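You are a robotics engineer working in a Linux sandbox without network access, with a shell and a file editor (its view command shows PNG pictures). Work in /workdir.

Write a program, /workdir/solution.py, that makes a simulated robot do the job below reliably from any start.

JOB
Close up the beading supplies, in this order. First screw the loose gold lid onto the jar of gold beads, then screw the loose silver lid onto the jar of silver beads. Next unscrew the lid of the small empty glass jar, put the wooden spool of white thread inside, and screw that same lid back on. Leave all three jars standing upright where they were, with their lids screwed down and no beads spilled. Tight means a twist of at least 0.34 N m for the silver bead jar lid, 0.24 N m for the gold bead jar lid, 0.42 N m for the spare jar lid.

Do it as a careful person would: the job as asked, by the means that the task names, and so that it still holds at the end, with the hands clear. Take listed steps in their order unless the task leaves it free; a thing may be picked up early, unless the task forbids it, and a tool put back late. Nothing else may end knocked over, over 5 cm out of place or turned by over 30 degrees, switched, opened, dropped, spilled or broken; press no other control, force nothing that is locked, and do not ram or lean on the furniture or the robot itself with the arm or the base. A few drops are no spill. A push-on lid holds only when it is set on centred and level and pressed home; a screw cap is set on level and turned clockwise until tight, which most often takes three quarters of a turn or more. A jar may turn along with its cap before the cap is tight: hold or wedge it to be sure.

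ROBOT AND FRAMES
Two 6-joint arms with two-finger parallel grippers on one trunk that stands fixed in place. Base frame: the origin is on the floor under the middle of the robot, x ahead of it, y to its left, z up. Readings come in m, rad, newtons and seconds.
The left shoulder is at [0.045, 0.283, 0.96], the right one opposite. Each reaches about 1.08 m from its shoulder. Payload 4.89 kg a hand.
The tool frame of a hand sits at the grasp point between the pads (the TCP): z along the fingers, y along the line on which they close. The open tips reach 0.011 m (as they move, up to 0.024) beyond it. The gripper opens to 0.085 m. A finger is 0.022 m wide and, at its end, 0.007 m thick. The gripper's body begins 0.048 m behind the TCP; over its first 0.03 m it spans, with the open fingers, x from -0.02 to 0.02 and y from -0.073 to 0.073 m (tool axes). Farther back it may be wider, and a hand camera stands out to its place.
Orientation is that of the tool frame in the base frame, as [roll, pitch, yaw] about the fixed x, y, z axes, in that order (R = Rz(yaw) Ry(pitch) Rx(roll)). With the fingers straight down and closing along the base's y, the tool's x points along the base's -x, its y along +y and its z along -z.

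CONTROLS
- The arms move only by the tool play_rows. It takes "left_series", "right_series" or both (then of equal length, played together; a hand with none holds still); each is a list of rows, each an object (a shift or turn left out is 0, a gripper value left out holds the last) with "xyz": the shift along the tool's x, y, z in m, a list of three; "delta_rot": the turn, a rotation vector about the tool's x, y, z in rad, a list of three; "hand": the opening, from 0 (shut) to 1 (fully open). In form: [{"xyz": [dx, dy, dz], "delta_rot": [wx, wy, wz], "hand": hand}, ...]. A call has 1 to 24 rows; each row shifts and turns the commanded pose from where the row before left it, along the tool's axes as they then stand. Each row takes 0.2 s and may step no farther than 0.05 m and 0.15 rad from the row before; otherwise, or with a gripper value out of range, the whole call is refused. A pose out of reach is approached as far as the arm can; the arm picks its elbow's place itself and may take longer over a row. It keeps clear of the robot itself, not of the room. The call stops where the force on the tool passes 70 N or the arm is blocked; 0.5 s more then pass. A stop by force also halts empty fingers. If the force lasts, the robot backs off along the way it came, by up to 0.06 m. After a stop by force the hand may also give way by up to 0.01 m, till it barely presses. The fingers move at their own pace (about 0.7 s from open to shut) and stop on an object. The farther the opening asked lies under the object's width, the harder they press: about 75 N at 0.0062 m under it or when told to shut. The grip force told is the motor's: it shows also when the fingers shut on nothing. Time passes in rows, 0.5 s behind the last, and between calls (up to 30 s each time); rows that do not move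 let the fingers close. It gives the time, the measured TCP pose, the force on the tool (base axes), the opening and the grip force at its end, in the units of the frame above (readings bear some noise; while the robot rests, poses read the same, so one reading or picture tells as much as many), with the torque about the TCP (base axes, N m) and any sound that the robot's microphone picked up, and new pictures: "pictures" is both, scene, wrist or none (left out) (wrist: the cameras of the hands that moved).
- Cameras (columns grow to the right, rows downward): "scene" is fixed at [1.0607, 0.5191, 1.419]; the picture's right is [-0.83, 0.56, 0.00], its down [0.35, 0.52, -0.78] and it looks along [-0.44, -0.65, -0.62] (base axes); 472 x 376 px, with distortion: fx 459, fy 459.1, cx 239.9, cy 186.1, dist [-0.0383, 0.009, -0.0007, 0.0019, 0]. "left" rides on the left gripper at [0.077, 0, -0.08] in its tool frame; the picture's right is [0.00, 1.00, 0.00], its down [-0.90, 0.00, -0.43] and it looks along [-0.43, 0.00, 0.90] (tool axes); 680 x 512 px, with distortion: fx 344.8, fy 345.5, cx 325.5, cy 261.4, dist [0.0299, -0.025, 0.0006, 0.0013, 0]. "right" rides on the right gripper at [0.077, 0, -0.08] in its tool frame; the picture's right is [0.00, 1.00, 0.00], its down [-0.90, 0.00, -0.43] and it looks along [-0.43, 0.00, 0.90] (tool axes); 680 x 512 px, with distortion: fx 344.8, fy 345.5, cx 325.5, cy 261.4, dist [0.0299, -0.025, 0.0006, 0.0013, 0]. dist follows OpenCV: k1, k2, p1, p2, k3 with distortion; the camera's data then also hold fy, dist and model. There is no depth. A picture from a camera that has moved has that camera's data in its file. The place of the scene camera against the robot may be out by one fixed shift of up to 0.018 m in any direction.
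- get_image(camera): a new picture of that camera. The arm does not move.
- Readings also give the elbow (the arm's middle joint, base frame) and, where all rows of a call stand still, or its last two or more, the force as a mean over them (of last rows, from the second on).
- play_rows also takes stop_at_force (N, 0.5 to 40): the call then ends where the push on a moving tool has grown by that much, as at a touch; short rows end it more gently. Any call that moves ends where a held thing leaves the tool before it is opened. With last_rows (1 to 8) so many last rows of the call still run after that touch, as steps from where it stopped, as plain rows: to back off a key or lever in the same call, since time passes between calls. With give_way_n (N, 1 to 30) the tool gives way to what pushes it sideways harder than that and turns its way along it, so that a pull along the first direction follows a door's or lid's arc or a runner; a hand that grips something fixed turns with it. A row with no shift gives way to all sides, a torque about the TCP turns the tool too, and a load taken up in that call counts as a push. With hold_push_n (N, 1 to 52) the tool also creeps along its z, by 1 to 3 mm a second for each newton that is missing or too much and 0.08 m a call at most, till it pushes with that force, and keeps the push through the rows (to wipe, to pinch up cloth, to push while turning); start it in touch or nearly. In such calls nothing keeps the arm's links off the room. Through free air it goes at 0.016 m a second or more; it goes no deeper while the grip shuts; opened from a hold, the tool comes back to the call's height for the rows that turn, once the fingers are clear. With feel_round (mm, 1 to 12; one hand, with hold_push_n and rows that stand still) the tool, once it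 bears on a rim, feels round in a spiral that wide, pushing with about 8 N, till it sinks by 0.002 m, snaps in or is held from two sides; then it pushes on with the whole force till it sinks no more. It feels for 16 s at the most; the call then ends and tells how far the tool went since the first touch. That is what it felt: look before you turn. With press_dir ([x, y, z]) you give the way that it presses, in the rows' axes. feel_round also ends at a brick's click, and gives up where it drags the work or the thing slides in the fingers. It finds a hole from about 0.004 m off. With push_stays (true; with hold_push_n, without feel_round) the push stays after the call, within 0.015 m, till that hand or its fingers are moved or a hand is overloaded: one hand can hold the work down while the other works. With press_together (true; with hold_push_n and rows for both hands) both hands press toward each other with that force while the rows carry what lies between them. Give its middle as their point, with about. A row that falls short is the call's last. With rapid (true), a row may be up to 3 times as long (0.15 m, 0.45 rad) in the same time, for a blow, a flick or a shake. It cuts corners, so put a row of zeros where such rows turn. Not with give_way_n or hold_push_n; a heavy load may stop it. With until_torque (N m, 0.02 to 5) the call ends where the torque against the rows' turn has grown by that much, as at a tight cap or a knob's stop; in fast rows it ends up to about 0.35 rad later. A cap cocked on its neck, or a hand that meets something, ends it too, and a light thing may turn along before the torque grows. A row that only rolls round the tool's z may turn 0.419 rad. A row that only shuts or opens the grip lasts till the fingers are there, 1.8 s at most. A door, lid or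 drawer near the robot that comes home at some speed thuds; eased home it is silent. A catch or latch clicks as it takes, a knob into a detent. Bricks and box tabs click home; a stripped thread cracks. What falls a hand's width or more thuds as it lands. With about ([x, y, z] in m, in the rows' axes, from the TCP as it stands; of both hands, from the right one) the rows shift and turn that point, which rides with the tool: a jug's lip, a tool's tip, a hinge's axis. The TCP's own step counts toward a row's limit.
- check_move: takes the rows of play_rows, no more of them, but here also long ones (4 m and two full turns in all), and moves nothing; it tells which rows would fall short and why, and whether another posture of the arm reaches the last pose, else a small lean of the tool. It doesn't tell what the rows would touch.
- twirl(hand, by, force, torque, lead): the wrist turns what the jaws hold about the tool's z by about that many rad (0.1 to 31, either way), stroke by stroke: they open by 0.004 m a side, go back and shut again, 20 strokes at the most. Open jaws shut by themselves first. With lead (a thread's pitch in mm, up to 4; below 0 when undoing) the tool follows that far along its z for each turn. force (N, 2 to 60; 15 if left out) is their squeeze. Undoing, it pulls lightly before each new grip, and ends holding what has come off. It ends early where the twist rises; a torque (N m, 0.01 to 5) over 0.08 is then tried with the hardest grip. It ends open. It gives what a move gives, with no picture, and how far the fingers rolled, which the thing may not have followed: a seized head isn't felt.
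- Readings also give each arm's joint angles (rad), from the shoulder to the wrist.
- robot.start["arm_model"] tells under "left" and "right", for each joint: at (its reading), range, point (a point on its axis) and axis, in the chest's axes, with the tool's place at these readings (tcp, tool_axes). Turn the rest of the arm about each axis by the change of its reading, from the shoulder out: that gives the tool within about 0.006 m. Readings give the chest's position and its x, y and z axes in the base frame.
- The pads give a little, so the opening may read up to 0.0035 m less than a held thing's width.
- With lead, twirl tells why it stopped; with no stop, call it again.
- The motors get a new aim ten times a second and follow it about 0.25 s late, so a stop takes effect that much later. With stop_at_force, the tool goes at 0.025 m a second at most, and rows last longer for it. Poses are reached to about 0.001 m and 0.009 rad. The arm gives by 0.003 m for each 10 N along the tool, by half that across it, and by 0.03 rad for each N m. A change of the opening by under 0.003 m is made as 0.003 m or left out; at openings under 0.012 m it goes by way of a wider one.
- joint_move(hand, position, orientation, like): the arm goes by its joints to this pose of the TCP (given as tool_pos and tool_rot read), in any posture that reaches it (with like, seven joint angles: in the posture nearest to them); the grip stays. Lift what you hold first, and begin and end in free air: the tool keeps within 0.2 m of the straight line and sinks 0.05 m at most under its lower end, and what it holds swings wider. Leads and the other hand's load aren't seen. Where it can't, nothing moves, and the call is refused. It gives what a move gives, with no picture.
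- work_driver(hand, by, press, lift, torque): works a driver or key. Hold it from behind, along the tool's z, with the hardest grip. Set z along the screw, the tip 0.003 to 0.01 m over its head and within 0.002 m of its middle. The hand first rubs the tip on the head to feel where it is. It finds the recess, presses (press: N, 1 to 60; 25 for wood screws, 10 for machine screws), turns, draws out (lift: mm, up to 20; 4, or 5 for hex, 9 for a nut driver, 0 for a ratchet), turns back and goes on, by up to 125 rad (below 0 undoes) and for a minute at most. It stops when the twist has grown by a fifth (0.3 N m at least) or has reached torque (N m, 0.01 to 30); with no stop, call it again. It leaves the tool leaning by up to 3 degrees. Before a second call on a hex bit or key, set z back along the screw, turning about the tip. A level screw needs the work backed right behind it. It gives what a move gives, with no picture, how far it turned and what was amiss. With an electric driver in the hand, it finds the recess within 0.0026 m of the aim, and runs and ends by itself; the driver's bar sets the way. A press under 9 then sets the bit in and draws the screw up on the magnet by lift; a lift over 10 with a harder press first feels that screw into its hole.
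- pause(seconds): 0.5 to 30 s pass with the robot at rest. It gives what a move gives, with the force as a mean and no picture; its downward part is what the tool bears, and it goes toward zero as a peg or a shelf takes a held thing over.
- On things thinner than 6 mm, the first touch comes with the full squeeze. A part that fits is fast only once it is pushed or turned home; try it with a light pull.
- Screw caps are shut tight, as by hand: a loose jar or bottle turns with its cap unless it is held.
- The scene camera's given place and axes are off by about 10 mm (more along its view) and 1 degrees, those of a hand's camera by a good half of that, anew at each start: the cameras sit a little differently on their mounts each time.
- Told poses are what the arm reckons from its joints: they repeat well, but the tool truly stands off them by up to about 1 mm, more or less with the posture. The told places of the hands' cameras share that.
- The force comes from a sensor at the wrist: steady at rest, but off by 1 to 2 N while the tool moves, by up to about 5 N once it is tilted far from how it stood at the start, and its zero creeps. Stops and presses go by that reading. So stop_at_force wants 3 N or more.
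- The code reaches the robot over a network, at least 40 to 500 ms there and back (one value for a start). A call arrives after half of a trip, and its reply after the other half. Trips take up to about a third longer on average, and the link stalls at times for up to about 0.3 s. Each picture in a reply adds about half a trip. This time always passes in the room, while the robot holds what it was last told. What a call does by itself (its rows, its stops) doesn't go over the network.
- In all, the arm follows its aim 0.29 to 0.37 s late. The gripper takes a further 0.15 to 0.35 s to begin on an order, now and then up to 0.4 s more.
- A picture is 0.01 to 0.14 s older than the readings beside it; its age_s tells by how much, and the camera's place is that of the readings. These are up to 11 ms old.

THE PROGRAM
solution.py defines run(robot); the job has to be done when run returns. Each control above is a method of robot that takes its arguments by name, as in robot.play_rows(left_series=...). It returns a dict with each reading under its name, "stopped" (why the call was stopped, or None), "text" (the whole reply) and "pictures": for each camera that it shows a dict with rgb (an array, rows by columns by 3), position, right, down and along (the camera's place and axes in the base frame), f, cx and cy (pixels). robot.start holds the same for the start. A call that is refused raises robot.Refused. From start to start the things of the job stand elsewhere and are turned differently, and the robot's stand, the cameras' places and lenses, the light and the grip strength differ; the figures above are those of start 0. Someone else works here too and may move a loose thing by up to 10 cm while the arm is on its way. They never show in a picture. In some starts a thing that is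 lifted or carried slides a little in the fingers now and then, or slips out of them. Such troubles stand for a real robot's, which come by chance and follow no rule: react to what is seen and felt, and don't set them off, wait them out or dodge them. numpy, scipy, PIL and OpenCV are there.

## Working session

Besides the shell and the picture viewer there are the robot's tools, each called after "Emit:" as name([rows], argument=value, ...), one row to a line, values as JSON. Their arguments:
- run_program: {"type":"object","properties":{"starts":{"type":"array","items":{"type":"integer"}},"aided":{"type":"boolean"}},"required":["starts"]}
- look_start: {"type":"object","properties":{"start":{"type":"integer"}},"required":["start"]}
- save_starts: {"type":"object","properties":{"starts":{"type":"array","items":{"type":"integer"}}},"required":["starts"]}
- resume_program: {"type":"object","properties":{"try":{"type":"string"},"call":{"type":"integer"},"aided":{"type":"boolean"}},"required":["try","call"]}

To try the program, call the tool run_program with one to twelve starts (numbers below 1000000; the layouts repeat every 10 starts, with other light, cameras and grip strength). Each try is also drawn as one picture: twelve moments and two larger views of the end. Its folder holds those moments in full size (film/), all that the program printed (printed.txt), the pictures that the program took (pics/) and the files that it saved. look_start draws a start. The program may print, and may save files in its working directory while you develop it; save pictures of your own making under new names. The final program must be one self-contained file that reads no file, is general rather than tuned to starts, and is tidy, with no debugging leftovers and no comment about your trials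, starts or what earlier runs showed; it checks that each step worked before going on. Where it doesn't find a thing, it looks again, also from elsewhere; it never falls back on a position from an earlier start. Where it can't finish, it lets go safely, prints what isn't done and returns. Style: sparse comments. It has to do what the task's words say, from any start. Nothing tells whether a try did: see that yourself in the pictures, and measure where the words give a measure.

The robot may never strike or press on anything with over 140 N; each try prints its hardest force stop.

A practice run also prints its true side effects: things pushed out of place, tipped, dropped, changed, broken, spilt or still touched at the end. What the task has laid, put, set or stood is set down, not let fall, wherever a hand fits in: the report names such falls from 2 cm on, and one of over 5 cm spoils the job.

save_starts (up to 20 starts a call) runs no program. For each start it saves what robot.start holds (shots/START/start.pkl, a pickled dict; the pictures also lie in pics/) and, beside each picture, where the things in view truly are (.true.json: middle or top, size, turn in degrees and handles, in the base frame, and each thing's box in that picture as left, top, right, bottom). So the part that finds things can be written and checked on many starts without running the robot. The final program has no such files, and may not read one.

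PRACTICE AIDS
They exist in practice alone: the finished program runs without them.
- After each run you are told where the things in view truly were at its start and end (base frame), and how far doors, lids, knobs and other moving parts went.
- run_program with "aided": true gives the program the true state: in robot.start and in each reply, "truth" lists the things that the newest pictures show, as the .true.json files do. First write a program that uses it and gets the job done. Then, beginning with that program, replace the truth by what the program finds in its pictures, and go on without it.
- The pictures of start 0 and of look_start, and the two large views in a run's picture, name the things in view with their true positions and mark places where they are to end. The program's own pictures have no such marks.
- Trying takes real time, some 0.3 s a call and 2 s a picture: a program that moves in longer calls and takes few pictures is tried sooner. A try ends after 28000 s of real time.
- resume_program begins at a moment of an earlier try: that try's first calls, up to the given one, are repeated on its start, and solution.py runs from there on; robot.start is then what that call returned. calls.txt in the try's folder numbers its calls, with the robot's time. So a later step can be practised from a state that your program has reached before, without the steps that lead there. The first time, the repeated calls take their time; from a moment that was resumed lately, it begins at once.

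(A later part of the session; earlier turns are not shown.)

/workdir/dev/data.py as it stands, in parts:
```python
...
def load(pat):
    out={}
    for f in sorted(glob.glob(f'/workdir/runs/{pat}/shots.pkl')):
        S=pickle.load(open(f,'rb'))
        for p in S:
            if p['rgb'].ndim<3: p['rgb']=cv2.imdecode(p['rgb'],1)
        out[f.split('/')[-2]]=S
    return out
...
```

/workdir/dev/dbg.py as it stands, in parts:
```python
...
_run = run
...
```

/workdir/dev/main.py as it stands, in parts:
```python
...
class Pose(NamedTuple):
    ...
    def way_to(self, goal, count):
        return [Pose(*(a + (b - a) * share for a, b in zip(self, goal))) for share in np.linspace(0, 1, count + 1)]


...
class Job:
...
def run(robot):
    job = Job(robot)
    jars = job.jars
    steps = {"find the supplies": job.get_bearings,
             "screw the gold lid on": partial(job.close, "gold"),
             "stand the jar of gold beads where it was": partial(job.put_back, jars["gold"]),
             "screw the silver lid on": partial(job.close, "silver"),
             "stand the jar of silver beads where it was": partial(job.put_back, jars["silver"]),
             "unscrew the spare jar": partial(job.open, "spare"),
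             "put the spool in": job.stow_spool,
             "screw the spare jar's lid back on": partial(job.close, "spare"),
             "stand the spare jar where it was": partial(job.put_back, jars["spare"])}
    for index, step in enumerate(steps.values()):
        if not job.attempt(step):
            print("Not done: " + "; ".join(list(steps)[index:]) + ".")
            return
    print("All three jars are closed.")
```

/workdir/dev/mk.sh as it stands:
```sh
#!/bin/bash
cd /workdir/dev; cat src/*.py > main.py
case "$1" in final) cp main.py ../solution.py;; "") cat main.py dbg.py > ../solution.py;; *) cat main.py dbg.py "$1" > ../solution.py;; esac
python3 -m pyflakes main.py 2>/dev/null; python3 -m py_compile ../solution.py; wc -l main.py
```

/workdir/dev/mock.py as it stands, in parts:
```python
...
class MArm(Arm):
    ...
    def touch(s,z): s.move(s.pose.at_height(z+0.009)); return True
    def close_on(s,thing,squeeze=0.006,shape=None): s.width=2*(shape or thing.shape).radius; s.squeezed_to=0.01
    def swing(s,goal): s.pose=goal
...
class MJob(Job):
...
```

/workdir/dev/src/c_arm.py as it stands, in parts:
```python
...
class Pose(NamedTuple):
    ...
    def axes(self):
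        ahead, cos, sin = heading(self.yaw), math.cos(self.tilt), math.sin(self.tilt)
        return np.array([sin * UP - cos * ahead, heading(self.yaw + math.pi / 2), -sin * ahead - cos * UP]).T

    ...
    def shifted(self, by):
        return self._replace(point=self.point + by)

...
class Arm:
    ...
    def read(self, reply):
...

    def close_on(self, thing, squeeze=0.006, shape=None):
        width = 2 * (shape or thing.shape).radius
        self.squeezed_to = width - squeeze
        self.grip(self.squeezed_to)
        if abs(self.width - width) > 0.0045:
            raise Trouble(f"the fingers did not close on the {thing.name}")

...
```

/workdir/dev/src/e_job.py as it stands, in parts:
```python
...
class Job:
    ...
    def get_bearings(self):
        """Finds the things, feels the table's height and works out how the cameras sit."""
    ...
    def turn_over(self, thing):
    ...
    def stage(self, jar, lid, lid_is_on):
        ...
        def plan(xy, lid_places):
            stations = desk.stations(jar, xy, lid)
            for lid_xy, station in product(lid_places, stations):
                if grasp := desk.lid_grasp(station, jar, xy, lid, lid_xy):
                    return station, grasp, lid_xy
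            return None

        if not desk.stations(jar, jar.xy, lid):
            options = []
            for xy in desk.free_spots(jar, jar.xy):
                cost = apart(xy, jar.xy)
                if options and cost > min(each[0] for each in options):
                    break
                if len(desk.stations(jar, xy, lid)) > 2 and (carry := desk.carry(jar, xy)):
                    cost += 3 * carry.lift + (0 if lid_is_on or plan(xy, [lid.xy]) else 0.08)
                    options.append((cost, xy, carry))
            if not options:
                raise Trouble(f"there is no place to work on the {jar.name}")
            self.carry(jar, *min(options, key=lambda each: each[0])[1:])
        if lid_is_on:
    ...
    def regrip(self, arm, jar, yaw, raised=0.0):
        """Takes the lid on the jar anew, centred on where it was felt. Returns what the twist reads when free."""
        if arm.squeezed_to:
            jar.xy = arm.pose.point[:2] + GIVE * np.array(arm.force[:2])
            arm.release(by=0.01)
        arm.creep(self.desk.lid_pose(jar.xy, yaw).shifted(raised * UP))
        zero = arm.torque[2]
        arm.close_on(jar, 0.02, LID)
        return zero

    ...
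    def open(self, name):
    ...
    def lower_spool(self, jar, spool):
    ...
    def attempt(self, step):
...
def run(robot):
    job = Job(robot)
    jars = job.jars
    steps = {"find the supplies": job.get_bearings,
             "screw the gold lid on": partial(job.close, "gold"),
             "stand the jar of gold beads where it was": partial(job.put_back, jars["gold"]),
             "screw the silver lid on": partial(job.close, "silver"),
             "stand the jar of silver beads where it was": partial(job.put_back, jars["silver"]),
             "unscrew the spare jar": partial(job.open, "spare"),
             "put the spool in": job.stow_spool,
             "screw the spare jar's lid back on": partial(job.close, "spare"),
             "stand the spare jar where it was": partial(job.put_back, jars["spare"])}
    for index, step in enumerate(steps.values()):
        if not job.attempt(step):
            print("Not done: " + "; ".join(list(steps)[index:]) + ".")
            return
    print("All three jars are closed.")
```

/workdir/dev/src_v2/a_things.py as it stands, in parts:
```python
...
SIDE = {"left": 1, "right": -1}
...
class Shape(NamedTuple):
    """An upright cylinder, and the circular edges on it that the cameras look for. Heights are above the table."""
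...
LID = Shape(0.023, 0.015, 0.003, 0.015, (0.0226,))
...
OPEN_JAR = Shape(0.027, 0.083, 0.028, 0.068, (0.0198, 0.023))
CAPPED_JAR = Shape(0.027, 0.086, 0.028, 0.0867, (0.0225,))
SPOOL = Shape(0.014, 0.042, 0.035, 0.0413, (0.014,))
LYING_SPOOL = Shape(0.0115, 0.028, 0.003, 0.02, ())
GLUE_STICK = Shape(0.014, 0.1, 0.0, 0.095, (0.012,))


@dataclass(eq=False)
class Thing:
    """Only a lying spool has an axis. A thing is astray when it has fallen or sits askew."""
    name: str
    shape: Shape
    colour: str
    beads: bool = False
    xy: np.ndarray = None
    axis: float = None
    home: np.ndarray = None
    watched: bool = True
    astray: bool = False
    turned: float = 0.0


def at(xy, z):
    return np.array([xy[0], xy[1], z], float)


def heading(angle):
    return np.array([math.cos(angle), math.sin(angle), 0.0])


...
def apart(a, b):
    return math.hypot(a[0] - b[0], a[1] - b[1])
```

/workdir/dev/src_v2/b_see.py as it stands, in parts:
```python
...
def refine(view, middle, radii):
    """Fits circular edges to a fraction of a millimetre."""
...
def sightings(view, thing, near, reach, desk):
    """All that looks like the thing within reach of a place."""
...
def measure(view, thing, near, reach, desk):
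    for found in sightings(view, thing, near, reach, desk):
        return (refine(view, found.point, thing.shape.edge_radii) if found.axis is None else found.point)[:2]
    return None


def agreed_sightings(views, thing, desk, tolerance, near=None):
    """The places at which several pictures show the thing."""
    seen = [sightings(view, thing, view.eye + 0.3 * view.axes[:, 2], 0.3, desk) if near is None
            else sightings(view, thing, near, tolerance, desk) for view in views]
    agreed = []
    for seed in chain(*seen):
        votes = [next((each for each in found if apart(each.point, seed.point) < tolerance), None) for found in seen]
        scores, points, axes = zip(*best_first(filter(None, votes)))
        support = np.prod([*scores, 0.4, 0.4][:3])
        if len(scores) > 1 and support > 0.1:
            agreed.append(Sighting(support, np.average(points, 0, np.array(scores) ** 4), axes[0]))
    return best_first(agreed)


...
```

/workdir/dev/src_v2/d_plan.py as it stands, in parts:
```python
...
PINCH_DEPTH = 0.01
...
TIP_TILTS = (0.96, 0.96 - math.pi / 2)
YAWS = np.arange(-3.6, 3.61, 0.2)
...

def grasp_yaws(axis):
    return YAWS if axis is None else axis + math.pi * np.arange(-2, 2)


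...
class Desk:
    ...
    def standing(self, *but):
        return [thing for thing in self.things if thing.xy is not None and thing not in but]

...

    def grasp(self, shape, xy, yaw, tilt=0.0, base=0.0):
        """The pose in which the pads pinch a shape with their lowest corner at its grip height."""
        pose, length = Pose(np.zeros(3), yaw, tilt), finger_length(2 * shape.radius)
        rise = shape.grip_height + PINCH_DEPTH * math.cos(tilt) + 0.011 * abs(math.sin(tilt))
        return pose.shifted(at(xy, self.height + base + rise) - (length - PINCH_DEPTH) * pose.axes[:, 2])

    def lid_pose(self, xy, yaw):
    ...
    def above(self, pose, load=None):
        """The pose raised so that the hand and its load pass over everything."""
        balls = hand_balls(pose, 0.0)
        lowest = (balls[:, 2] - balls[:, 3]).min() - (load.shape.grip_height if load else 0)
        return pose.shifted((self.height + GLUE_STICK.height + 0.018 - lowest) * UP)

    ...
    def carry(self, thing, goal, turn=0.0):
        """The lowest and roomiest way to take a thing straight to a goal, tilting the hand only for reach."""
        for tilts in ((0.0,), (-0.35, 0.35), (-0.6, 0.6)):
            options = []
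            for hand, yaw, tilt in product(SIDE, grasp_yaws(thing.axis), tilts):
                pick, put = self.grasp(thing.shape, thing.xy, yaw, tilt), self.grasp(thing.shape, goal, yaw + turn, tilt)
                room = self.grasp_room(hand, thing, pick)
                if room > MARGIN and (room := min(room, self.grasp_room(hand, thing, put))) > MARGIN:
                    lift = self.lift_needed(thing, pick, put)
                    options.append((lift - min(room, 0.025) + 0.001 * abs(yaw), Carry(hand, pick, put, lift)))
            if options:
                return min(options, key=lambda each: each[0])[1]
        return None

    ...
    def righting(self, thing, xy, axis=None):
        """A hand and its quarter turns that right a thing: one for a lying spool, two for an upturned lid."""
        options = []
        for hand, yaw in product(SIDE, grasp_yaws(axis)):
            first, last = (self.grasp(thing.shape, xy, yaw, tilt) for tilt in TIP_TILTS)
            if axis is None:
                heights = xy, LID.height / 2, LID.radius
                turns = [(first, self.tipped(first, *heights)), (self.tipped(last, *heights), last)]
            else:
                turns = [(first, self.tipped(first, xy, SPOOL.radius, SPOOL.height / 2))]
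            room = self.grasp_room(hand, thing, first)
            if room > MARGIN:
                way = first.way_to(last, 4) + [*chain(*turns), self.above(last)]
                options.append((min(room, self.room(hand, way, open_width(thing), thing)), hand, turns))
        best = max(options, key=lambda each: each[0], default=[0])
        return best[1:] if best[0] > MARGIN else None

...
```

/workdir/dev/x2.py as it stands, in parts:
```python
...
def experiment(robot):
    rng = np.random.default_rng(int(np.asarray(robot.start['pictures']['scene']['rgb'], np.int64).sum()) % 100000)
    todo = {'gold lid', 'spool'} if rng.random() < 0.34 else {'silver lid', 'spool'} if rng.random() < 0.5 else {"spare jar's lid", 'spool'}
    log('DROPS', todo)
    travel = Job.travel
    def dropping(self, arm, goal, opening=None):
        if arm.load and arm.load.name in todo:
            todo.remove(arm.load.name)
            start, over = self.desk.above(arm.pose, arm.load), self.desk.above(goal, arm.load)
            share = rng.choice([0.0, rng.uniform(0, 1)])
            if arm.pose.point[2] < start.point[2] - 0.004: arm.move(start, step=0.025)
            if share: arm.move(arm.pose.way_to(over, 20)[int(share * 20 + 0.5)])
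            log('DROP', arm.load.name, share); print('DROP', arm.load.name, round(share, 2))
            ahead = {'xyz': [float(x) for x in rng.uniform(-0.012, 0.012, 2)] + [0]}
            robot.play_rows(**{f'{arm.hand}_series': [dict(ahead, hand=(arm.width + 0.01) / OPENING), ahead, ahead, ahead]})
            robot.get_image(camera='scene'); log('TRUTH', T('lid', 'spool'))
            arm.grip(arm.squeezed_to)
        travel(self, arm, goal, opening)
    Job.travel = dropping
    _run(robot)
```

```bash
cd /workdir/dev && python3 - <<'E'
def sub(p,*pairs):
    s=open(p).read()
    for a,b in pairs:
        assert s.count(a)==1,(p,a,s.count(a)); s=s.replace(a,b)
    open(p,'w').write(s)
sub('src/a_things.py',
 ("LYING_SPOOL = Shape(0.0115, 0.028, 0.003, 0.02, ())","LYING_SPOOL = Shape(0.021, 0.028, 0.004, 0.02, ())"),
 ("(0.012,))\n","(0.012,))\nFLANGE_OFFSET = 0.017\n"),
 ("    turned: float = 0.0\n","""    turned: float = 0.0

    def pinch(self, yaw):
        \"\"\"How far from its middle a hand at this yaw pinches the thing, and the width there.\"\"\"
        by_flange = self.axis is not None and abs(math.cos(yaw - self.axis)) > 0.7
        return (FLANGE_OFFSET, 2 * SPOOL.radius) if by_flange else (0.0, 2 * self.shape.radius)
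"""))
sub('src/b_see.py',
 ("""    for found in sightings(view, thing, near, reach, desk):
        return (refine(view, found.point, thing.shape.edge_radii) if found.axis is None else found.point)[:2]
    return None
""","""    \"\"\"The thing's exact place, or None. A lying spool is only confirmed, as a slanted view misplaces it.\"\"\"
    if thing.shape is LYING_SPOOL:
        return near if sightings(view, thing, near, 2 * reach, desk) else None
    found = sightings(view, thing, near, reach, desk)
    return refine(view, found[0].point, thing.shape.edge_radii)[:2] if found else None
"""),
 ("    agreed = []\n","    agreed, enough = [], 0.25 if thing.astray and thing.shape is not OPEN_JAR else 0.1\n"),
 ("support > 0.1:","support > enough:"))
sub('src/c_arm.py',
 ("""    def close_on(self, thing, squeeze=0.006, shape=None):
        width = 2 * (shape or thing.shape).radius
""","""    def close_on(self, thing, squeeze=0.006):
        _, width = thing.pinch(self.pose.yaw)
"""))
sub('src/d_plan.py',
 ("""def grasp_yaws(axis):
    return YAWS if axis is None else axis + math.pi * np.arange(-2, 2)
""","""def grasp_yaws(axis, step):
    return YAWS if axis is None else axis + np.arange(-math.tau, math.tau, step)
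"""),
 ("def grasp(self, shape, xy, yaw, tilt=0.0, base=0.0):","def grasp(self, shape, xy, yaw, tilt=0.0, ahead=0.0, base=0.0):"),
 ("        return pose.shifted(at(xy, self.height + base + rise) - (length - PINCH_DEPTH) * pose.axes[:, 2])\n",
  "        pinched = at(xy, self.height + base + rise) + ahead * heading(yaw)\n        return pose.shifted(pinched - (length - PINCH_DEPTH) * pose.axes[:, 2])\n"),
 ("""product(SIDE, grasp_yaws(thing.axis), tilts):
                pick, put = self.grasp(thing.shape, thing.xy, yaw, tilt), self.grasp(thing.shape, goal, yaw + turn, tilt)
""","""product(SIDE, grasp_yaws(thing.axis, math.pi / 2), tilts):
                ahead, _ = thing.pinch(yaw)
                pick = self.grasp(thing.shape, thing.xy, yaw, tilt, ahead)
                put = self.grasp(thing.shape, goal, yaw + turn, tilt, ahead)
"""),
 ("""        options = []
        for hand, yaw in product(SIDE, grasp_yaws(axis)):
            first, last = (self.grasp(thing.shape, xy, yaw, tilt) for tilt in TIP_TILTS)
""","""        options, ahead = [], 0.0 if axis is None else FLANGE_OFFSET
        for hand, yaw in product(SIDE, grasp_yaws(axis, math.pi)):
            first, last = (self.grasp(thing.shape, xy, yaw, tilt, ahead) for tilt in TIP_TILTS)
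"""))
sub('src/e_job.py',
 ("arm.close_on(jar, 0.02, LID)","arm.close_on(replace(jar, shape=LID), 0.02)"),
 ("""            print("Not done: " + "; ".join(list(steps)[index:]) + ".")
""","""            for jar in jars.values():
                job.attempt(partial(job.put_back, jar))
            print("Not done: " + "; ".join(list(steps)[index:]) + ".")
"""))
E
sed -i 's/def close_on(s,thing,squeeze=0.006,shape=None): s.width=2\*(shape or thing.shape).radius/def close_on(s,thing,squeeze=0.006): s.width=thing.pinch(s.pose.yaw)[1]/' mock.py
cat > t13.py <<'E'
from mock import *
L=pickle.load(open('layouts.pkl','rb')); n=bad=0
for k in range(int(sys.argv[1]),int(sys.argv[2])):
    rng=np.random.default_rng(k); lay=L[k%10]; j=MJob(lay); j.get_bearings()
    for nm in('gold','silver'): j.desk.things.remove(j.lids[nm]); j.jars[nm].shape=CAPPED_JAR
    j.open('spare'); sp=j.spool; jar=j.jars['spare']; a=sp.xy
    while True:
        xy=a+(jar.xy-a)*rng.choice([0,rng.uniform()])+rng.normal(0,0.04,2)
        if all(apart(xy,o.xy)>o.shape.radius+0.023 for o in j.desk.standing(sp)) and 0.665<xy[0]<0.91: break
    sp.xy,sp.shape,sp.axis,sp.astray=xy,LYING_SPOOL,rng.integers(16)*math.pi/16,True; j.inside=False
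    t=time.time(); near=sorted((round(apart(xy,o.xy),3),o.name) for o in j.desk.standing(sp))[:2]
    try: j.turn_over(sp); sp.shape,sp.axis=SPOOL,None; j.lower_spool(jar,sp); r='ok'
    except Trouble as e: r='FAIL'; bad+=1
    n+=1; print(k,r,xy.round(3),near,f'{time.time()-t:.0f}s',j.acts,sorted(j.notes),flush=True)
print(bad,n)
E
python3 -c "import h"; (python3 t13.py 0 20 > m1.txt &  python3 t13.py 20 40 > m2.txt; wait); cat m1.txt m2.txt | cut -c1-200
```

```text
0 ok [0.734 0.151] [(0.094, 'spare jar'), (0.128, "spare jar's lid")] 0s ['spool:3/118'] []
1 ok [0.776 0.042] [(0.085, 'jar of gold beads'), (0.11, "spare jar's lid")] 0s ['spool:5/118'] []
2 ok [ 0.839 -0.146] [(0.17, 'jar of gold beads'), (0.232, 'spare jar')] 3s ['spool:1/118', 'spool:7/6'] []
3 ok [0.871 0.357] [(0.098, 'spare jar'), (0.113, 'glue stick')] 0s ['spool:14/118'] []
4 ok [0.872 0.238] [(0.078, 'spare jar'), (0.104, "spare jar's lid")] 0s ['spool:18/25'] []
5 ok [0.849 0.378] [(0.083, 'glue stick'), (0.107, 'spare jar')] 0s ['spool:12/118'] []
6 ok [ 0.673 -0.04 ] [(0.139, 'spare jar'), (0.194, "spare jar's lid")] 0s [] []
7 ok [0.768 0.191] [(0.077, 'spare jar'), (0.127, 'jar of silver beads')] 0s ['spool:6/118'] []
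8 ok [0.73  0.334] [(0.05, 'glue stick'), (0.148, "spare jar's lid")] 0s ['spool:7/118/t0.35'] []
9 ok [0.675 0.306] [(0.055, "spare jar's lid"), (0.075, 'spare jar')] 1s ['spool:11/118'] []
10 ok [0.689 0.11 ] [(0.155, 'spare jar'), (0.176, "spare jar's lid")] 0s ['spool:2/118'] []
11 ok [ 0.782 -0.013] [(0.082, 'jar of gold beads'), (0.15, "spare jar's lid")] 0s ['spool:5/118'] []
12 ok [0.872 0.014] [(0.1, 'spare jar'), (0.167, "spare jar's lid")] 3s ['spool:14/118/t-0.35', 'spool:6/6'] ['reach:turn_over']
13 ok [0.865 0.446] [(0.102, 'glue stick'), (0.17, 'spare jar')] 0s ['spool:6/118'] []
14 ok [0.753 0.101] [(0.106, 'jar of gold beads'), (0.117, 'spare jar')] 0s ['spool:8/118'] ['reach:turn_over']
15 FAIL [0.804 0.337] [(0.055, 'spare jar'), (0.074, 'glue stick')] 4s [] []
16 ok [ 0.732 -0.073] [(0.114, 'spare jar'), (0.135, "spare jar's lid")] 0s ['spool:1/118'] []
17 ok [0.759 0.17 ] [(0.09, 'spare jar'), (0.104, 'jar of silver beads')] 0s ['spool:7/118'] []
18 ok [0.723 0.23 ] [(0.087, 'glue stick'), (0.09, 'spare jar')] 1s ['spool:17/118'] []
19 ok [0.699 0.077] [(0.165, 'jar of gold beads'), (0.234, 'spare jar')] 0s [] ['reach:turn_over']
1 20
20 ok [0.776 0.112] [(0.091, "spare jar's lid"), (0.109, 'spare jar')] 0s ['spool:5/118'] []
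21 ok [0.74  0.088] [(0.118, "spare jar's lid"), (0.13, 'spare jar')] 1s ['spool:7/118'] []
22 ok [ 0.783 -0.025] [(0.085, 'jar of gold beads'), (0.109, 'spare jar')] 2s ['spool:8/118', 'spool:4/6'] []
23 FAIL [0.852 0.287] [(0.052, 'spare jar'), (0.107, "spare jar's lid")] 7s [] []
24 ok [0.888 0.289] [(0.062, "spare jar's lid"), (0.119, 'spare jar')] 0s ['spool:13/118'] []
25 ok [0.896 0.403] [(0.126, 'glue stick'), (0.154, 'spare jar')] 0s [] []
26 ok [ 0.73  -0.098] [(0.136, 'spare jar'), (0.141, "spare jar's lid")] 0s [] []
27 ok [0.82  0.177] [(0.124, 'spare jar'), (0.146, 'jar of silver beads')] 0s ['spool:1/118'] []
28 ok [0.687 0.253] [(0.097, 'glue stick'), (0.133, 'spare jar')] 1s ['spool:15/118'] []
29 ok [0.679 0.105] [(0.192, 'jar of gold beads'), (0.213, 'spare jar')] 0s [] []
30 ok [0.7   0.119] [(0.141, 'spare jar'), (0.163, "spare jar's lid")] 0s ['spool:0/118'] []
31 ok [ 0.747 -0.06 ] [(0.115, 'jar of silver beads'), (0.136, 'jar of gold beads')] 0s ['spool:6/118'] []
32 ok [ 0.846 -0.001] [(0.096, 'spare jar'), (0.152, 'jar of gold beads')] 2s ['spool:11/118', 'spool:4/6'] []
33 ok [0.878 0.382] [(0.111, 'glue stick'), (0.121, 'spare jar')] 0s ['spool:12/118'] []
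34 ok [0.842 0.24 ] [(0.052, 'spare jar'), (0.101, "spare jar's lid")] 0s ['spool:18/118'] []
35 ok [0.885 0.364] [(0.118, 'spare jar'), (0.121, 'glue stick')] 0s ['spool:14/118'] []
36 ok [ 0.736 -0.104] [(0.137, "spare jar's lid"), (0.138, 'spare jar')] 0s ['spool:1/118'] []
37 ok [0.782 0.127] [(0.085, 'jar of silver beads'), (0.138, 'spare jar')] 0s ['spool:5/118'] ['reach:turn_over']
38 ok [0.726 0.28 ] [(0.05, 'glue stick'), (0.121, 'spare jar')] 0s ['spool:12/118/t-0.35'] []
39 ok [0.689 0.067] [(0.154, 'jar of gold beads'), (0.238, 'jar of silver beads')] 0s ['spool:3/6'] []
1 20
```

```bash
cd /workdir/dev && sed -i 's/sorted(j.notes),flush=True)/sorted(j.notes),[(b[0],b[1].point.round(2),round(b[1].yaw,2),round(b[1].tilt,2)) for b in j.bad[::max(1,len(j.bad)\/\/3)]],len(j.bad),flush=True)/' t13.py; for k in 12 14 19 37; do python3 t13.py $k $((k+1)) | head -1 | cut -c80-; done
```

```text
:14/118/t-0.35', 'spool:6/6'] ['reach:turn_over'] [('right', array([ 0.83, -0.11,  0.89]), np.float64(-1.57), np.float64(-0.61))] 1
pool:8/118'] ['reach:turn_over'] [('right', array([0.73, 0.03, 0.86]), np.float64(-1.57), np.float64(-0.61)), ('right', array([0.73, 0.03, 0.88]), np.float64(-1.57), np.float64(-0.61)), ('right', array([0.73, 0.03, 0.89]), np.float64(-1.57), np.float64(-0.61))] 3
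['reach:turn_over'] [('right', array([0.71, 0.07, 0.83]), np.float64(2.75), np.float64(-0.61)), ('right', array([0.71, 0.07, 0.83]), np.float64(2.75), np.float64(-0.61)), ('right', array([0.71, 0.07, 0.86]), np.float64(2.75), np.float64(-0.61)), ('right', array([0.71, 0.07, 0.89]), np.float64(2.75), np.float64(-0.61))] 7
'spool:5/118'] ['reach:turn_over'] [('left', array([0.83, 0.11, 0.89]), np.float64(1.57), np.float64(-0.61))] 1
```

```bash
cd /workdir/dev && python3 - <<'E'
def sub(p,*pairs):
    s=open(p).read()
    for a,b in pairs:
        assert s.count(a)==1,(p,a,s.count(a)); s=s.replace(a,b)
    open(p,'w').write(s)
sub('src/d_plan.py',("                way = first.way_to(last, 4) + [*chain(*turns), self.above(last)]\n",
"                end = turns[-1][-1]\n                way = [*first.way_to(end, 4), *chain(*turns), self.above(end)]\n"))
s=open('x2.py').read()
s=s.replace("""    todo = {'gold lid', 'spool'} if rng.random() < 0.34 else {'silver lid', 'spool'} if rng.random() < 0.5 else {"spare jar's lid", 'spool'}""","    todo = {'spool'}")
s=s.replace("    _run(robot)","""    job = Job(robot)
    for step in (job.get_bearings, partial(job.open, 'spare'), job.stow_spool): print(job.attempt(step))""")
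open('x4.py','w').write(s)
E
python3 -c "import h"; for k in 12 14 19 37; do python3 t13.py $k $((k+1)) | head -1 | cut -c1-200; done; ./mk.sh x4.py
```

```text
12 ok [0.872 0.014] [(0.1, 'spare jar'), (0.167, "spare jar's lid")] 2s ['spool:15/118/t-0.35', 'spool:4/6'] [] [] 0
14 ok [0.753 0.101] [(0.106, 'jar of gold beads'), (0.117, 'spare jar')] 0s ['spool:8/118'] [] [] 0
19 ok [0.699 0.077] [(0.165, 'jar of gold beads'), (0.234, 'spare jar')] 0s ['spool:3/118'] [] [] 0
37 ok [0.782 0.127] [(0.085, 'jar of silver beads'), (0.138, 'spare jar')] 0s ['spool:5/118'] [] [] 0
1222 main.py
```

Emit:
run_program(starts=[62,63,64,66,67,69,70], aided=true)

```text
start 62: the program ran to its end; ended at 553 s after 215 calls; force stops 0; side effects: none; picture: runs/014_start62/film.png
truly, at the start (base frame, m): gold bead jar middle [0.701, -0.047, 0.791], turned 55.0 degrees; silver bead jar middle [0.702, -0.493, 0.791], turned 173.0 degrees; spare jar middle [0.8, 0.083, 0.791], turned -90.0 degrees; thread spool middle [0.856, -0.048, 0.771], turned -75.0 degrees; silver bead jar lid middle [0.75, -0.417, 0.757], turned -90.0 degrees
truly, at the end (base frame, m): gold bead jar middle [0.701, -0.047, 0.791], turned 55.0 degrees; silver bead jar middle [0.702, -0.493, 0.791], turned 173.0 degrees; spare jar middle [0.799, 0.085, 0.791], turned -88.0 degrees; thread spool middle [0.798, 0.084, 0.775], turned 48.0 degrees; silver bead jar lid middle [0.75, -0.417, 0.757], turned -90.0 degrees
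truly, parts that move: red album page turns from 0 (shut) to 180 (open) degrees: 180.5 at the start, 180.5 to 180.5 on the way, 180.5 at the end; album cover turns from 0 (shut) to 180 (open) degrees: 180.5 at the start, 180.5 to 180.5 on the way, 180.5 at the end; striped album page turns from 0 (shut) to 180 (open) degrees: -0 at the start, -0 to -0 on the way, -0 at the end; olive album page turns from 0 (shut) to 180 (open) degrees: -0 at the start, -0 to -0 on the way, -0 at the end; brown album page turns from 0 (shut) to 180 (open) degrees: -0 at the start, -0 to -0 on the way, -0 at the end
True
True
DROP spool 0.23
Looking again: the spool slipped out of the fingers.
True

start 63: the program ran to its end; ended at 348 s after 140 calls; force stops 0; side effects: none; picture: runs/014_start63/film.png
truly, at the start (base frame, m): gold bead jar middle [0.828, -0.037, 0.791], turned 16.0 degrees; silver bead jar middle [0.749, 0.09, 0.791], turned 50.0 degrees; spare jar middle [0.8, 0.289, 0.791], turned -90.0 degrees; thread spool middle [0.854, 0.38, 0.771], turned 39.0 degrees; gold bead jar lid middle [0.75, -0.011, 0.757], turned -90.0 degrees; silver bead jar lid middle [0.75, -0.211, 0.757], turned -90.0 degrees; glue stick middle [0.77, 0.409, 0.798], turned -90.0 degrees; spare jar lid middle [0.8, 0.289, 0.829], turned -90.0 degrees
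truly, at the end (base frame, m): gold bead jar middle [0.828, -0.037, 0.791], turned 16.0 degrees; silver bead jar middle [0.749, 0.09, 0.791], turned 50.0 degrees; spare jar middle [0.801, 0.29, 0.791], turned -90.0 degrees; thread spool middle [0.799, 0.292, 0.775], turned 50.0 degrees; glue stick middle [0.77, 0.409, 0.798], turned -90.0 degrees; colored pencil middle [0.785, 0.734, 0.753], turned -117.0 degrees
truly, parts that move: red album page turns from 0 (shut) to 180 (open) degrees: 180.5 at the start, 180.5 to 180.5 on the way, 180.5 at the end; album cover turns from 0 (shut) to 180 (open) degrees: 180.5 at the start, 180.5 to 180.5 on the way, 180.5 at the end; embosser crank turns from 0 (shut) to 1800 (open) degrees: 0 at the start, 0 to 0 on the way, 0 at the end; embosser pressure plate turns from 0 (shut) to 105 (open) degrees: -0 at the start, -0 to -0 on the way, -0 at the end; embosser bed slides from 0 (shut) to 188 (open) mm: 0 at the start, 0 to 0 on the way, 0 at the end; striped album page turns from 0 (shut) to 180 (open) degrees: -0 at the start, -0 to -0 on the way, -0 at the end; olive album page turns from 0 (shut) to 180 (open) degrees: -0 at the start, -0 to -0 on the way, -0 at the end; brown album page turns from 0 (shut) to 180 (open) degrees: -0 at the start, -0 to -0 on the way, -0 at the end
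True
True
DROP spool 0.0
Looking again: the spool slipped out of the fingers.
True

start 64: the program ran to its end; ended at 584 s after 228 calls; force stops 0; side effects: none; picture: runs/014_start64/film.png
truly, at the start (base frame, m): gold bead jar middle [0.859, 0.104, 0.791], turned -5.0 degrees; silver bead jar middle [0.845, -0.114, 0.791], turned 12.0 degrees; spare jar middle [0.8, 0.208, 0.791], turned -90.0 degrees; thread spool middle [0.897, 0.265, 0.771], turned -28.0 degrees; glue stick middle [0.77, 0.328, 0.798], turned -90.0 degrees; spare jar lid middle [0.8, 0.208, 0.829], turned -90.0 degrees
truly, at the end (base frame, m): gold bead jar middle [0.859, 0.104, 0.791], turned -5.0 degrees; silver bead jar middle [0.845, -0.114, 0.791], turned 12.0 degrees; spare jar middle [0.801, 0.208, 0.791], turned -90.0 degrees; thread spool middle [0.81, 0.3, 0.764], turned 66.0 degrees; glue stick middle [0.77, 0.328, 0.798], turned -90.0 degrees; silver bead jar lid middle [0.75, -0.292, 0.757], turned -90.0 degrees; spare jar lid middle [0.71, 0.241, 0.757], turned -104.0 degrees
truly, parts that move: red album page turns from 0 (shut) to 180 (open) degrees: 180.5 at the start, 180.5 to 180.5 on the way, 180.5 at the end; album cover turns from 0 (shut) to 180 (open) degrees: 180.5 at the start, 180.5 to 180.5 on the way, 180.5 at the end; embosser pressure plate turns from 0 (shut) to 105 (open) degrees: -0 at the start, -0 to -0 on the way, -0 at the end; embosser bed slides from 0 (shut) to 188 (open) mm: 0 at the start, 0 to 0 on the way, 0 at the end; embosser crank turns from 0 (shut) to 1800 (open) degrees: 0 at the start, 0 to 0 on the way, 0 at the end; embosser roller turns from 0 (shut) to 360 (open) degrees: 0 at the start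, 0 to 0 on the way, 0 at the end; striped album page turns from 0 (shut) to 180 (open) degrees: -0 at the start, -0 to -0 on the way, -0 at the end; olive album page turns from 0 (shut) to 180 (open) degrees: -0 at the start, -0 to -0 on the way, -0 at the end
True
True
DROP spool 0.0
Looking again: the spool slipped out of the fingers.
Looking again: there is no way to bring the spool within reach.
Looking again: there is no way to bring the spool within reach.
Looking again: there is no way to bring the spool within reach.
Looking again: there is no way to bring the spool within reach.
Looking again: there is no way to bring the spool within reach.
False

start 66: the program ran to its end; ended at 440 s after 190 calls; force stops 0; side effects: none; picture: runs/014_start66/film.png
truly, at the start (base frame, m): gold bead jar middle [0.891, -0.199, 0.791], turned 161.0 degrees; silver bead jar middle [0.857, -0.4, 0.791], turned -14.0 degrees; spare jar middle [0.8, 0.018, 0.791], turned -90.0 degrees; thread spool middle [0.747, -0.095, 0.771], turned 125.0 degrees; silver bead jar lid middle [0.75, -0.482, 0.757], turned -90.0 degrees; glue stick middle [0.77, 0.138, 0.798], turned -90.0 degrees; spare jar lid middle [0.8, 0.018, 0.829], turned -90.0 degrees; gold bead jar lid middle [0.75, -0.282, 0.757], turned -90.0 degrees
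truly, at the end (base frame, m): gold bead jar middle [0.891, -0.199, 0.791], turned 161.0 degrees; silver bead jar middle [0.857, -0.4, 0.791], turned -14.0 degrees; spare jar middle [0.8, 0.021, 0.791], turned -83.0 degrees; thread spool middle [0.8, 0.014, 0.775], turned 109.0 degrees; silver bead jar lid middle [0.75, -0.482, 0.757], turned -90.0 degrees; colored pencil middle [0.785, 0.684, 0.753], turned -117.0 degrees; gold bead jar lid middle [0.75, -0.282, 0.757], turned -90.0 degrees; colored pencil middle [0.798, 0.75, 0.753], turned -103.0 degrees
truly, parts that move: red album page turns from 0 (shut) to 180 (open) degrees: 180.5 at the start, 180.5 to 180.5 on the way, 180.5 at the end; album cover turns from 0 (shut) to 180 (open) degrees: 180.5 at the start, 180.5 to 180.5 on the way, 180.5 at the end; striped album page turns from 0 (shut) to 180 (open) degrees: -0 at the start, -0 to -0 on the way, -0 at the end; olive album page turns from 0 (shut) to 180 (open) degrees: -0 at the start, -0 to -0 on the way, -0 at the end; brown album page turns from 0 (shut) to 180 (open) degrees: -0 at the start, -0 to -0 on the way, -0 at the end
True
True
Looking again: the spool is not where it was.
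DROP spool 0.0
Looking again: the spool slipped out of the fingers.
True

start 67: the program ran to its end; ended at 394 s after 180 calls; force stops 0; side effects: none; picture: runs/014_start67/film.png
truly, at the start (base frame, m): gold bead jar middle [0.837, -0.115, 0.791], turned 42.0 degrees; silver bead jar middle [0.714, 0.076, 0.791], turned -165.0 degrees; spare jar middle [0.719, 0.25, 0.791], turned -90.0 degrees; thread spool middle [0.781, 0.22, 0.771], turned -120.0 degrees; spare jar lid middle [0.719, 0.25, 0.829], turned -90.0 degrees; glue stick middle [0.689, 0.37, 0.798], turned -90.0 degrees; gold bead jar lid middle [0.669, -0.05, 0.757], turned -90.0 degrees; silver bead jar lid middle [0.669, -0.25, 0.757], turned -90.0 degrees
truly, at the end (base frame, m): gold bead jar middle [0.837, -0.115, 0.791], turned 42.0 degrees; silver bead jar middle [0.714, 0.076, 0.791], turned -165.0 degrees; spare jar middle [0.719, 0.246, 0.791], turned -89.0 degrees; thread spool middle [0.72, 0.238, 0.775], turned 19.0 degrees; glue stick middle [0.689, 0.37, 0.798], turned -90.0 degrees; silver bead jar lid middle [0.669, -0.25, 0.757], turned -90.0 degrees; spare jar lid middle [0.798, 0.32, 0.757], turned -158.0 degrees
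truly, parts that move: hole punch lever turns from 0 (shut) to 22 (open) degrees: -0 at the start, -0 to -0 on the way, -0 at the end; red album page turns from 0 (shut) to 180 (open) degrees: 180.5 at the start, 180.5 to 180.5 on the way, 180.5 at the end; album cover turns from 0 (shut) to 180 (open) degrees: 180.5 at the start, 180.5 to 180.5 on the way, 180.5 at the end; striped album page turns from 0 (shut) to 180 (open) degrees: -0 at the start, -0 to -0 on the way, -0 at the end; olive album page turns from 0 (shut) to 180 (open) degrees: -0 at the start, -0 to -0 on the way, -0 at the end; embosser pressure plate turns from 0 (shut) to 105 (open) degrees: -0 at the start, -0 to -0 on the way, -0 at the end; embosser bed slides from 0 (shut) to 188 (open) mm: 0 at the start, 0 to 0 on the way, 0 at the end; embosser roller turns from 0 (shut) to 360 (open) degrees: 0 at the start, 0 to 0 on the way, 0 at the end
True
True
DROP spool 0.8
Looking again: the spool slipped out of the fingers.
True

start 69: the program ran to its end; ended at 419 s after 171 calls; force stops 0; side effects: none; picture: runs/014_start69/film.png
truly, at the start (base frame, m): gold bead jar middle [0.672, -0.086, 0.791], turned -32.0 degrees; silver bead jar middle [0.833, -0.122, 0.791], turned -20.0 degrees; spare jar middle [0.75, 0.306, 0.791], turned -90.0 degrees; thread spool middle [0.682, 0.102, 0.771], turned 138.0 degrees; silver bead jar lid middle [0.7, -0.194, 0.757], turned -90.0 degrees; spare jar lid middle [0.75, 0.306, 0.829], turned -90.0 degrees; glue stick middle [0.72, 0.426, 0.798], turned -90.0 degrees; gold bead jar lid middle [0.7, 0.006, 0.757], turned -90.0 degrees
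truly, at the end (base frame, m): gold bead jar middle [0.672, -0.086, 0.791], turned -32.0 degrees; silver bead jar middle [0.833, -0.122, 0.791], turned -20.0 degrees; spare jar middle [0.75, 0.307, 0.791], turned -88.0 degrees; thread spool middle [0.75, 0.308, 0.775], turned 135.0 degrees; glue stick middle [0.72, 0.426, 0.798], turned -90.0 degrees; spare jar lid middle [0.666, 0.359, 0.757], turned -125.0 degrees
truly, parts that move: hole punch lever turns from 0 (shut) to 22 (open) degrees: -0 at the start, -0 to -0 on the way, -0 at the end; red album page turns from 0 (shut) to 180 (open) degrees: 180.5 at the start, 180.5 to 180.5 on the way, 180.5 at the end; album cover turns from 0 (shut) to 180 (open) degrees: 180.5 at the start, 180.5 to 180.5 on the way, 180.5 at the end; striped album page turns from 0 (shut) to 180 (open) degrees: -0 at the start, -0 to -0 on the way, -0 at the end; embosser crank turns from 0 (shut) to 1800 (open) degrees: 0 at the start, 0 to 0 on the way, 0 at the end; embosser pressure plate turns from 0 (shut) to 105 (open) degrees: -0 at the start, -0 to -0 on the way, -0 at the end; embosser bed slides from 0 (shut) to 188 (open) mm: 0 at the start, 0 to 0 on the way, 0 at the end; olive album page turns from 0 (shut) to 180 (open) degrees: -0 at the start, -0 to -0 on the way, -0 at the end
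True
True
DROP spool 0.0
Looking again: the spool slipped out of the fingers.
True

start 70: the program ran to its end; ended at 504 s after 201 calls; force stops 0; side effects: none; picture: runs/014_start70/film.png
truly, at the start (base frame, m): gold bead jar middle [0.706, -0.158, 0.791], turned 86.0 degrees; silver bead jar middle [0.887, -0.289, 0.791], turned -68.0 degrees; spare jar middle [0.8, 0.218, 0.791], turned -90.0 degrees; thread spool middle [0.72, 0.099, 0.771], turned 18.0 degrees; spare jar lid middle [0.8, 0.218, 0.829], turned -90.0 degrees; silver bead jar lid middle [0.75, -0.282, 0.757], turned -90.0 degrees; glue stick middle [0.77, 0.338, 0.798], turned -90.0 degrees; gold bead jar lid middle [0.75, -0.082, 0.757], turned -90.0 degrees
truly, at the end (base frame, m): gold bead jar middle [0.706, -0.158, 0.791], turned 86.0 degrees; silver bead jar middle [0.887, -0.289, 0.791], turned -68.0 degrees; spare jar middle [0.8, 0.222, 0.791], turned -91.0 degrees; thread spool middle [0.805, 0.225, 0.775], turned -60.0 degrees; glue stick middle [0.77, 0.338, 0.798], turned -90.0 degrees; silver bead jar lid middle [0.75, -0.282, 0.757], turned -90.0 degrees
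truly, parts that move: red album page turns from 0 (shut) to 180 (open) degrees: 180.5 at the start, 180.5 to 180.5 on the way, 180.5 at the end; album cover turns from 0 (shut) to 180 (open) degrees: 180.5 at the start, 180.5 to 180.5 on the way, 180.5 at the end; embosser crank turns from 0 (shut) to 1800 (open) degrees: 0 at the start, 0 to 0 on the way, 0 at the end; embosser pressure plate turns from 0 (shut) to 105 (open) degrees: -0 at the start, -0 to -0 on the way, -0 at the end; embosser bed slides from 0 (shut) to 188 (open) mm: 0 at the start, 0 to 0 on the way, 0 at the end; striped album page turns from 0 (shut) to 180 (open) degrees: -0 at the start, -0 to -0 on the way, -0 at the end; olive album page turns from 0 (shut) to 180 (open) degrees: -0 at the start, -0 to -0 on the way, -0 at the end; brown album page turns from 0 (shut) to 180 (open) degrees: -0 at the start, -0 to -0 on the way, -0 at the end
True
True
Looking again: the spool is not where it was.
DROP spool 0.34
Looking again: the spool slipped out of the fingers.
True
```

```bash
cd /workdir/runs; for s in 66 67 70; do echo == $s; grep -A3 "^>sight.*spare jar\|^>locate\|^DROP " 014_start$s/log.txt | grep "^   \[\|^DROP\|^   {" | sed "s/.*'spare jar': \(\[[^]]*\]\).*'spool': \(\[[^]]*\]\).*/loc \1 spool \2/" | cut -c1-150; done; sed -n '/^>turn_over/,$p' 014_start70/log.txt | cut -c1-170 | tail -64
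```

```text
== 66
loc [0.7927, 0.0152] spool [0.7417, -0.0958]
loc [0.7987, 0.0182] spool [0.7467, -0.0958]
   [0.7979 0.0178] [('spare jar', ([0.8, 0.018, 0.791], -90.0, 0)), ('spare jar lid', ([0.8, 0.018, 0.829], -90.0, 0))]
   [0.7982 0.0187] [('spare jar', ([0.8, 0.018, 0.791], -90.0, 0)), ('spare jar lid', ([0.8, 0.018, 0.829], -90.0, 0))]
   [0.8002 0.0184] [('spare jar', ([0.8, 0.019, 0.792], -90.0, 0)), ('spare jar lid', ([0.8, 0.019, 0.829], -90.0, 0))]
loc [0.8, 0.0183] spool [0.7182, -0.0425]
DROP spool 0.0
loc [0.8001, 0.018] spool [0.7229, -0.0844]
   [0.7998 0.0178] [('spare jar', ([0.801, 0.018, 0.791], -82.0, 0)), ('thread spool', ([0.8, 0.019, 0.89], 104.0, 0))]
== 67
loc [0.715, 0.248] spool [0.7787, 0.2163]
loc [0.7176, 0.2497] spool [0.7799, 0.2197]
   [0.717  0.2485] [('spare jar', ([0.719, 0.25, 0.791], -90.0, 0)), ('spare jar lid', ([0.719, 0.25, 0.829], -90.0, 0))]
   [0.717  0.2487] [('spare jar', ([0.719, 0.25, 0.791], -90.0, 0)), ('spare jar lid', ([0.719, 0.25, 0.829], -90.0, 0))]
   [0.7181 0.2505] [('spare jar', ([0.719, 0.25, 0.791], -90.0, 0)), ('spare jar lid', ([0.719, 0.25, 0.829], -90.0, 0))]
DROP spool 0.7962684980942795
loc [0.7185, 0.2477] spool [0.7368, 0.3606]
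   [0.7182 0.248 ] [('spare jar', ([0.72, 0.248, 0.791], -89.0, 0)), ('thread spool', ([0.72, 0.248, 0.889], 26.0, 179))]
== 70
loc [0.8005, 0.2122] spool [0.7228, 0.0948]
loc [0.8005, 0.2177] spool [0.7202, 0.0992]
   [0.7978 0.2189] [('spare jar', ([0.8, 0.218, 0.791], -90.0, 0)), ('spare jar lid', ([0.8, 0.218, 0.829], -90.0, 0))]
   [0.798  0.2189] [('spare jar', ([0.8, 0.218, 0.791], -90.0, 0)), ('spare jar lid', ([0.8, 0.218, 0.829], -90.0, 0))]
   [0.7993 0.2183] [('spare jar', ([0.8, 0.218, 0.792], -90.0, 0)), ('spare jar lid', ([0.8, 0.218, 0.829], -90.0, 0))]
loc [0.7998, 0.219] spool [0.7206, 0.0451]
DROP spool 0.33964920509235996
loc [0.7998, 0.2187] spool [0.7691, 0.1656]
   [0.799  0.2187] [('spare jar', ([0.8, 0.218, 0.791], -90.0, 0)), ('thread spool', ([0.8, 0.218, 0.89], -65.0, 179))]
>sight ['left', 'spool']
   #159 image 45 left
   [0.7691 0.1656] [('thread spool', ([0.769, 0.165, 0.764], 1.0, 90))]
   #160 407s/647 l play8 [7] p=[0.7661 0.1491 0.8148] yaw=-1.77 F=[0.1, -0.1, 0.0] Mz=-0.01 w=0.0599  
>sight ['left', 'spool']
   #161 image 46 left
   [0.7691 0.1656] [('thread spool', ([0.769, 0.165, 0.764], 1.0, 90))]
   #162 410s/652 l play4 [7] p=[0.7656 0.1488 0.7757] yaw=-1.77 F=[-0.1, 0.0, 0.1] Mz=-0.01 w=0.0599  
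   #163 413s/654 l play3 [] p=[0.7656 0.1487 0.7756] yaw=-1.77 F=[0.1, 0.1, 0.4] Mz=-0.02 w=0.0277  
   #164 416s/660 l play12 [] p=[0.7649 0.1488 0.8945] yaw=-1.77 F=[-0.2, -0.4, -1.0] Mz=-0.02 w=0.0277  
   #165 418s/663 l play5 [] p=[0.72   0.1036 0.8935] yaw=-1.57 F=[0.0, -0.1, -0.7] Mz=-0.04 w=0.0277  
>set_down ['left', '']
   #166 423s/671 l play11 [7] p=[0.7203 0.1028 0.7885] yaw=-1.57 F=[-0.4, 0.3, -0.2] Mz=-0.02 w=0.0277  
   #167 426s/675 l play12 [3.5] p=[0.7205 0.1027 0.7755] yaw=-1.57 F=[-0.3, -0.3, 0.7] Mz=-0.01 w=0.0277 stopped in row 9 (left hand): FORCE; the c 
   #168 428s/677 l play3 [] p=[0.7205 0.1027 0.7755] yaw=-1.57 F=[0.1, -0.5, -0.2] Mz=0.0 w=0.044  
   #169 430s/680 l play5 [] p=[0.7197 0.1027 0.8924] yaw=-1.57 F=[-0.2, 0.1, -1.0] Mz=-0.05 w=0.044  
   #170 434s/683 l play12 [] p=[0.5603 0.5202 1.0486] yaw=0.00 F=[-0.3, -0.3, -0.3] Mz=-0.04 w=0.044  
>take ['left', 'spool', '']
   #171 437s/687 l play14 [] p=[0.7183 0.0667 0.8876] yaw=-1.57 F=[0.7, 1.7, -1.0] Mz=-0.05 w=0.0599  
>sight ['left', 'spool']
   #172 image 47 left
   [0.7196 0.12  ] [('thread spool', ([0.718, 0.12, 0.764], 7.0, 90))]
   #173 442s/693 l play8 [7] p=[0.7202 0.0694 0.8133] yaw=-1.58 F=[1.3, 1.3, -1.0] Mz=0.01 w=0.0599  
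>sight ['left', 'spool']
   #174 image 48 left
   [0.7196 0.12  ] [('thread spool', ([0.718, 0.12, 0.764], 7.0, 90))]
   #175 446s/699 l play4 [7] p=[0.7206 0.0684 0.7754] yaw=-1.57 F=[0.7, 1.1, -0.7] Mz=-0.04 w=0.0599  
   #176 448s/702 l play3 [7] p=[0.7189 0.0929 0.7751] yaw=-1.58 F=[0.6, 1.0, -1.1] Mz=-0.06 w=0.0599  
   #177 450s/705 l play3 [] p=[0.7191 0.0932 0.7754] yaw=-1.57 F=[0.7, 1.1, -1.2] Mz=-0.03 w=0.0277  
   #178 451s/707 l play3 [] p=[0.7193 0.0928 0.8031] yaw=-1.58 F=[0.6, 1.5, -1.2] Mz=-0.1 w=0.0277  
   #179 454s/712 l play12 [] p=[0.7197 0.1322 0.8261] yaw=-1.57 F=[-1.7, -1.9, 0.4] Mz=0.16 w=0.0277  
>set_down ['left', '']
   #180 456s/715 l play2 [7] p=[0.7199 0.131  0.8092] yaw=-1.57 F=[-1.4, -1.5, 0.4] Mz=0.15 w=0.0277  
   #181 458s/718 l play11 [3.5] p=[0.7198 0.1314 0.8005] yaw=-1.57 F=[-1.3, -1.4, 1.5] Mz=0.16 w=0.0277 stopped in row 7 (left hand): FORCE; the c 
   #182 460s/720 l play3 [] p=[0.7198 0.1314 0.8005] yaw=-1.57 F=[-1.7, -1.9, 1.1] Mz=0.18 w=0.0445  
   #183 462s/722 l play4 [] p=[0.7195 0.1314 0.8913] yaw=-1.57 F=[-1.2, -1.7, -0.1] Mz=0.13 w=0.0445  
   #184 466s/726 l play13 [] p=[0.5595 0.5189 1.0506] yaw=-0.00 F=[0.2, -0.3, -0.4] Mz=-0.01 w=0.0445  
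>take ['left', 'spool', '']
   #185 470s/730 l play12 [] p=[0.7195 0.1224 0.8885] yaw=-0.00 F=[-0.3, 0.1, -0.3] Mz=-0.01 w=0.0473  
>sight ['left', 'spool']
   #186 image 49 left
   [0.7146 0.119 ] [('thread spool', ([0.715, 0.119, 0.771], -65.0, 180))]
   #187 475s/737 l play6 [7] p=[0.7151 0.1183 0.8303] yaw=0.01 F=[-0.3, -0.1, 0.1] Mz=-0.02 w=0.0473  
>sight ['left', 'spool']
   #188 image 50 left
   [0.7146 0.119 ] [('thread spool', ([0.715, 0.119, 0.771], -65.0, 180))]
   #189 478s/742 l play3 [7] p=[0.715  0.1183 0.8083] yaw=-0.00 F=[-0.1, 0.6, 0.2] Mz=-0.01 w=0.0473  
   #190 481s/745 l play3 [] p=[0.715  0.1183 0.8083] yaw=-0.00 F=[0.3, 0.6, 0.3] Mz=-0.02 w=0.0277  
   #191 483s/749 l play5 [] p=[0.7145 0.1186 0.9258] yaw=-0.00 F=[-0.5, 0.4, -1.1] Mz=-0.05 w=0.0277  
   #192 485s/752 l play4 [] p=[0.8003 0.2188 0.927 ] yaw=-0.00 F=[-0.7, -0.2, -0.8] Mz=-0.01 w=0.0277  
>sight ['left', 'spare jar']
   #193 image 51 left
   [0.799  0.2187] [('spare jar', ([0.8, 0.218, 0.791], -90.0, 0)), ('thread spool', ([0.8, 0.218, 0.89], -65.0, 179))]
   #194 487s/757 l play1 [] p=[0.7984 0.2182 0.9275] yaw=-0.00 F=[-0.5, -0.1, -0.4] Mz=-0.03 w=0.0277  
   #195 490s/763 l play7 [7] p=[0.7985 0.2192 0.8583] yaw=-0.00 F=[-0.4, 0.0, -0.1] Mz=0.0 w=0.0277  
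   #196 492s/765 l play3 [] p=[0.7984 0.2192 0.8583] yaw=-0.00 F=[-0.5, 0.3, 0.0] Mz=0.01 w=0.0431  
   #197 494s/766 l play2 [] p=[0.799  0.2195 0.891 ] yaw=-0.00 F=[-0.6, -0.2, -0.7] Mz=-0.02 w=0.0431  
   #198 497s/770 l play11 [] p=[0.5587 0.5185 1.0523] yaw=-0.00 F=[-0.6, -0.2, -0.7] Mz=-0.03 w=0.0431  
>holds_spool ['spare jar']
   #199 500s/773 l play12 [] p=[0.8783 0.22   0.8988] yaw=0.00 F=[-0.1, 0.3, -0.4] Mz=-0.02 w=0.0848  
   #200 image 52 left
   #201 504s/777 l play12 [] p=[0.5578 0.5192 1.0485] yaw=0.01 F=[0.2, -0.2, -0.6] Mz=-0.01 w=0.0848  
   holds True
calls 201 time 504.3 real 777.1000163555145 cpu 80.040256847 rss 304512
```

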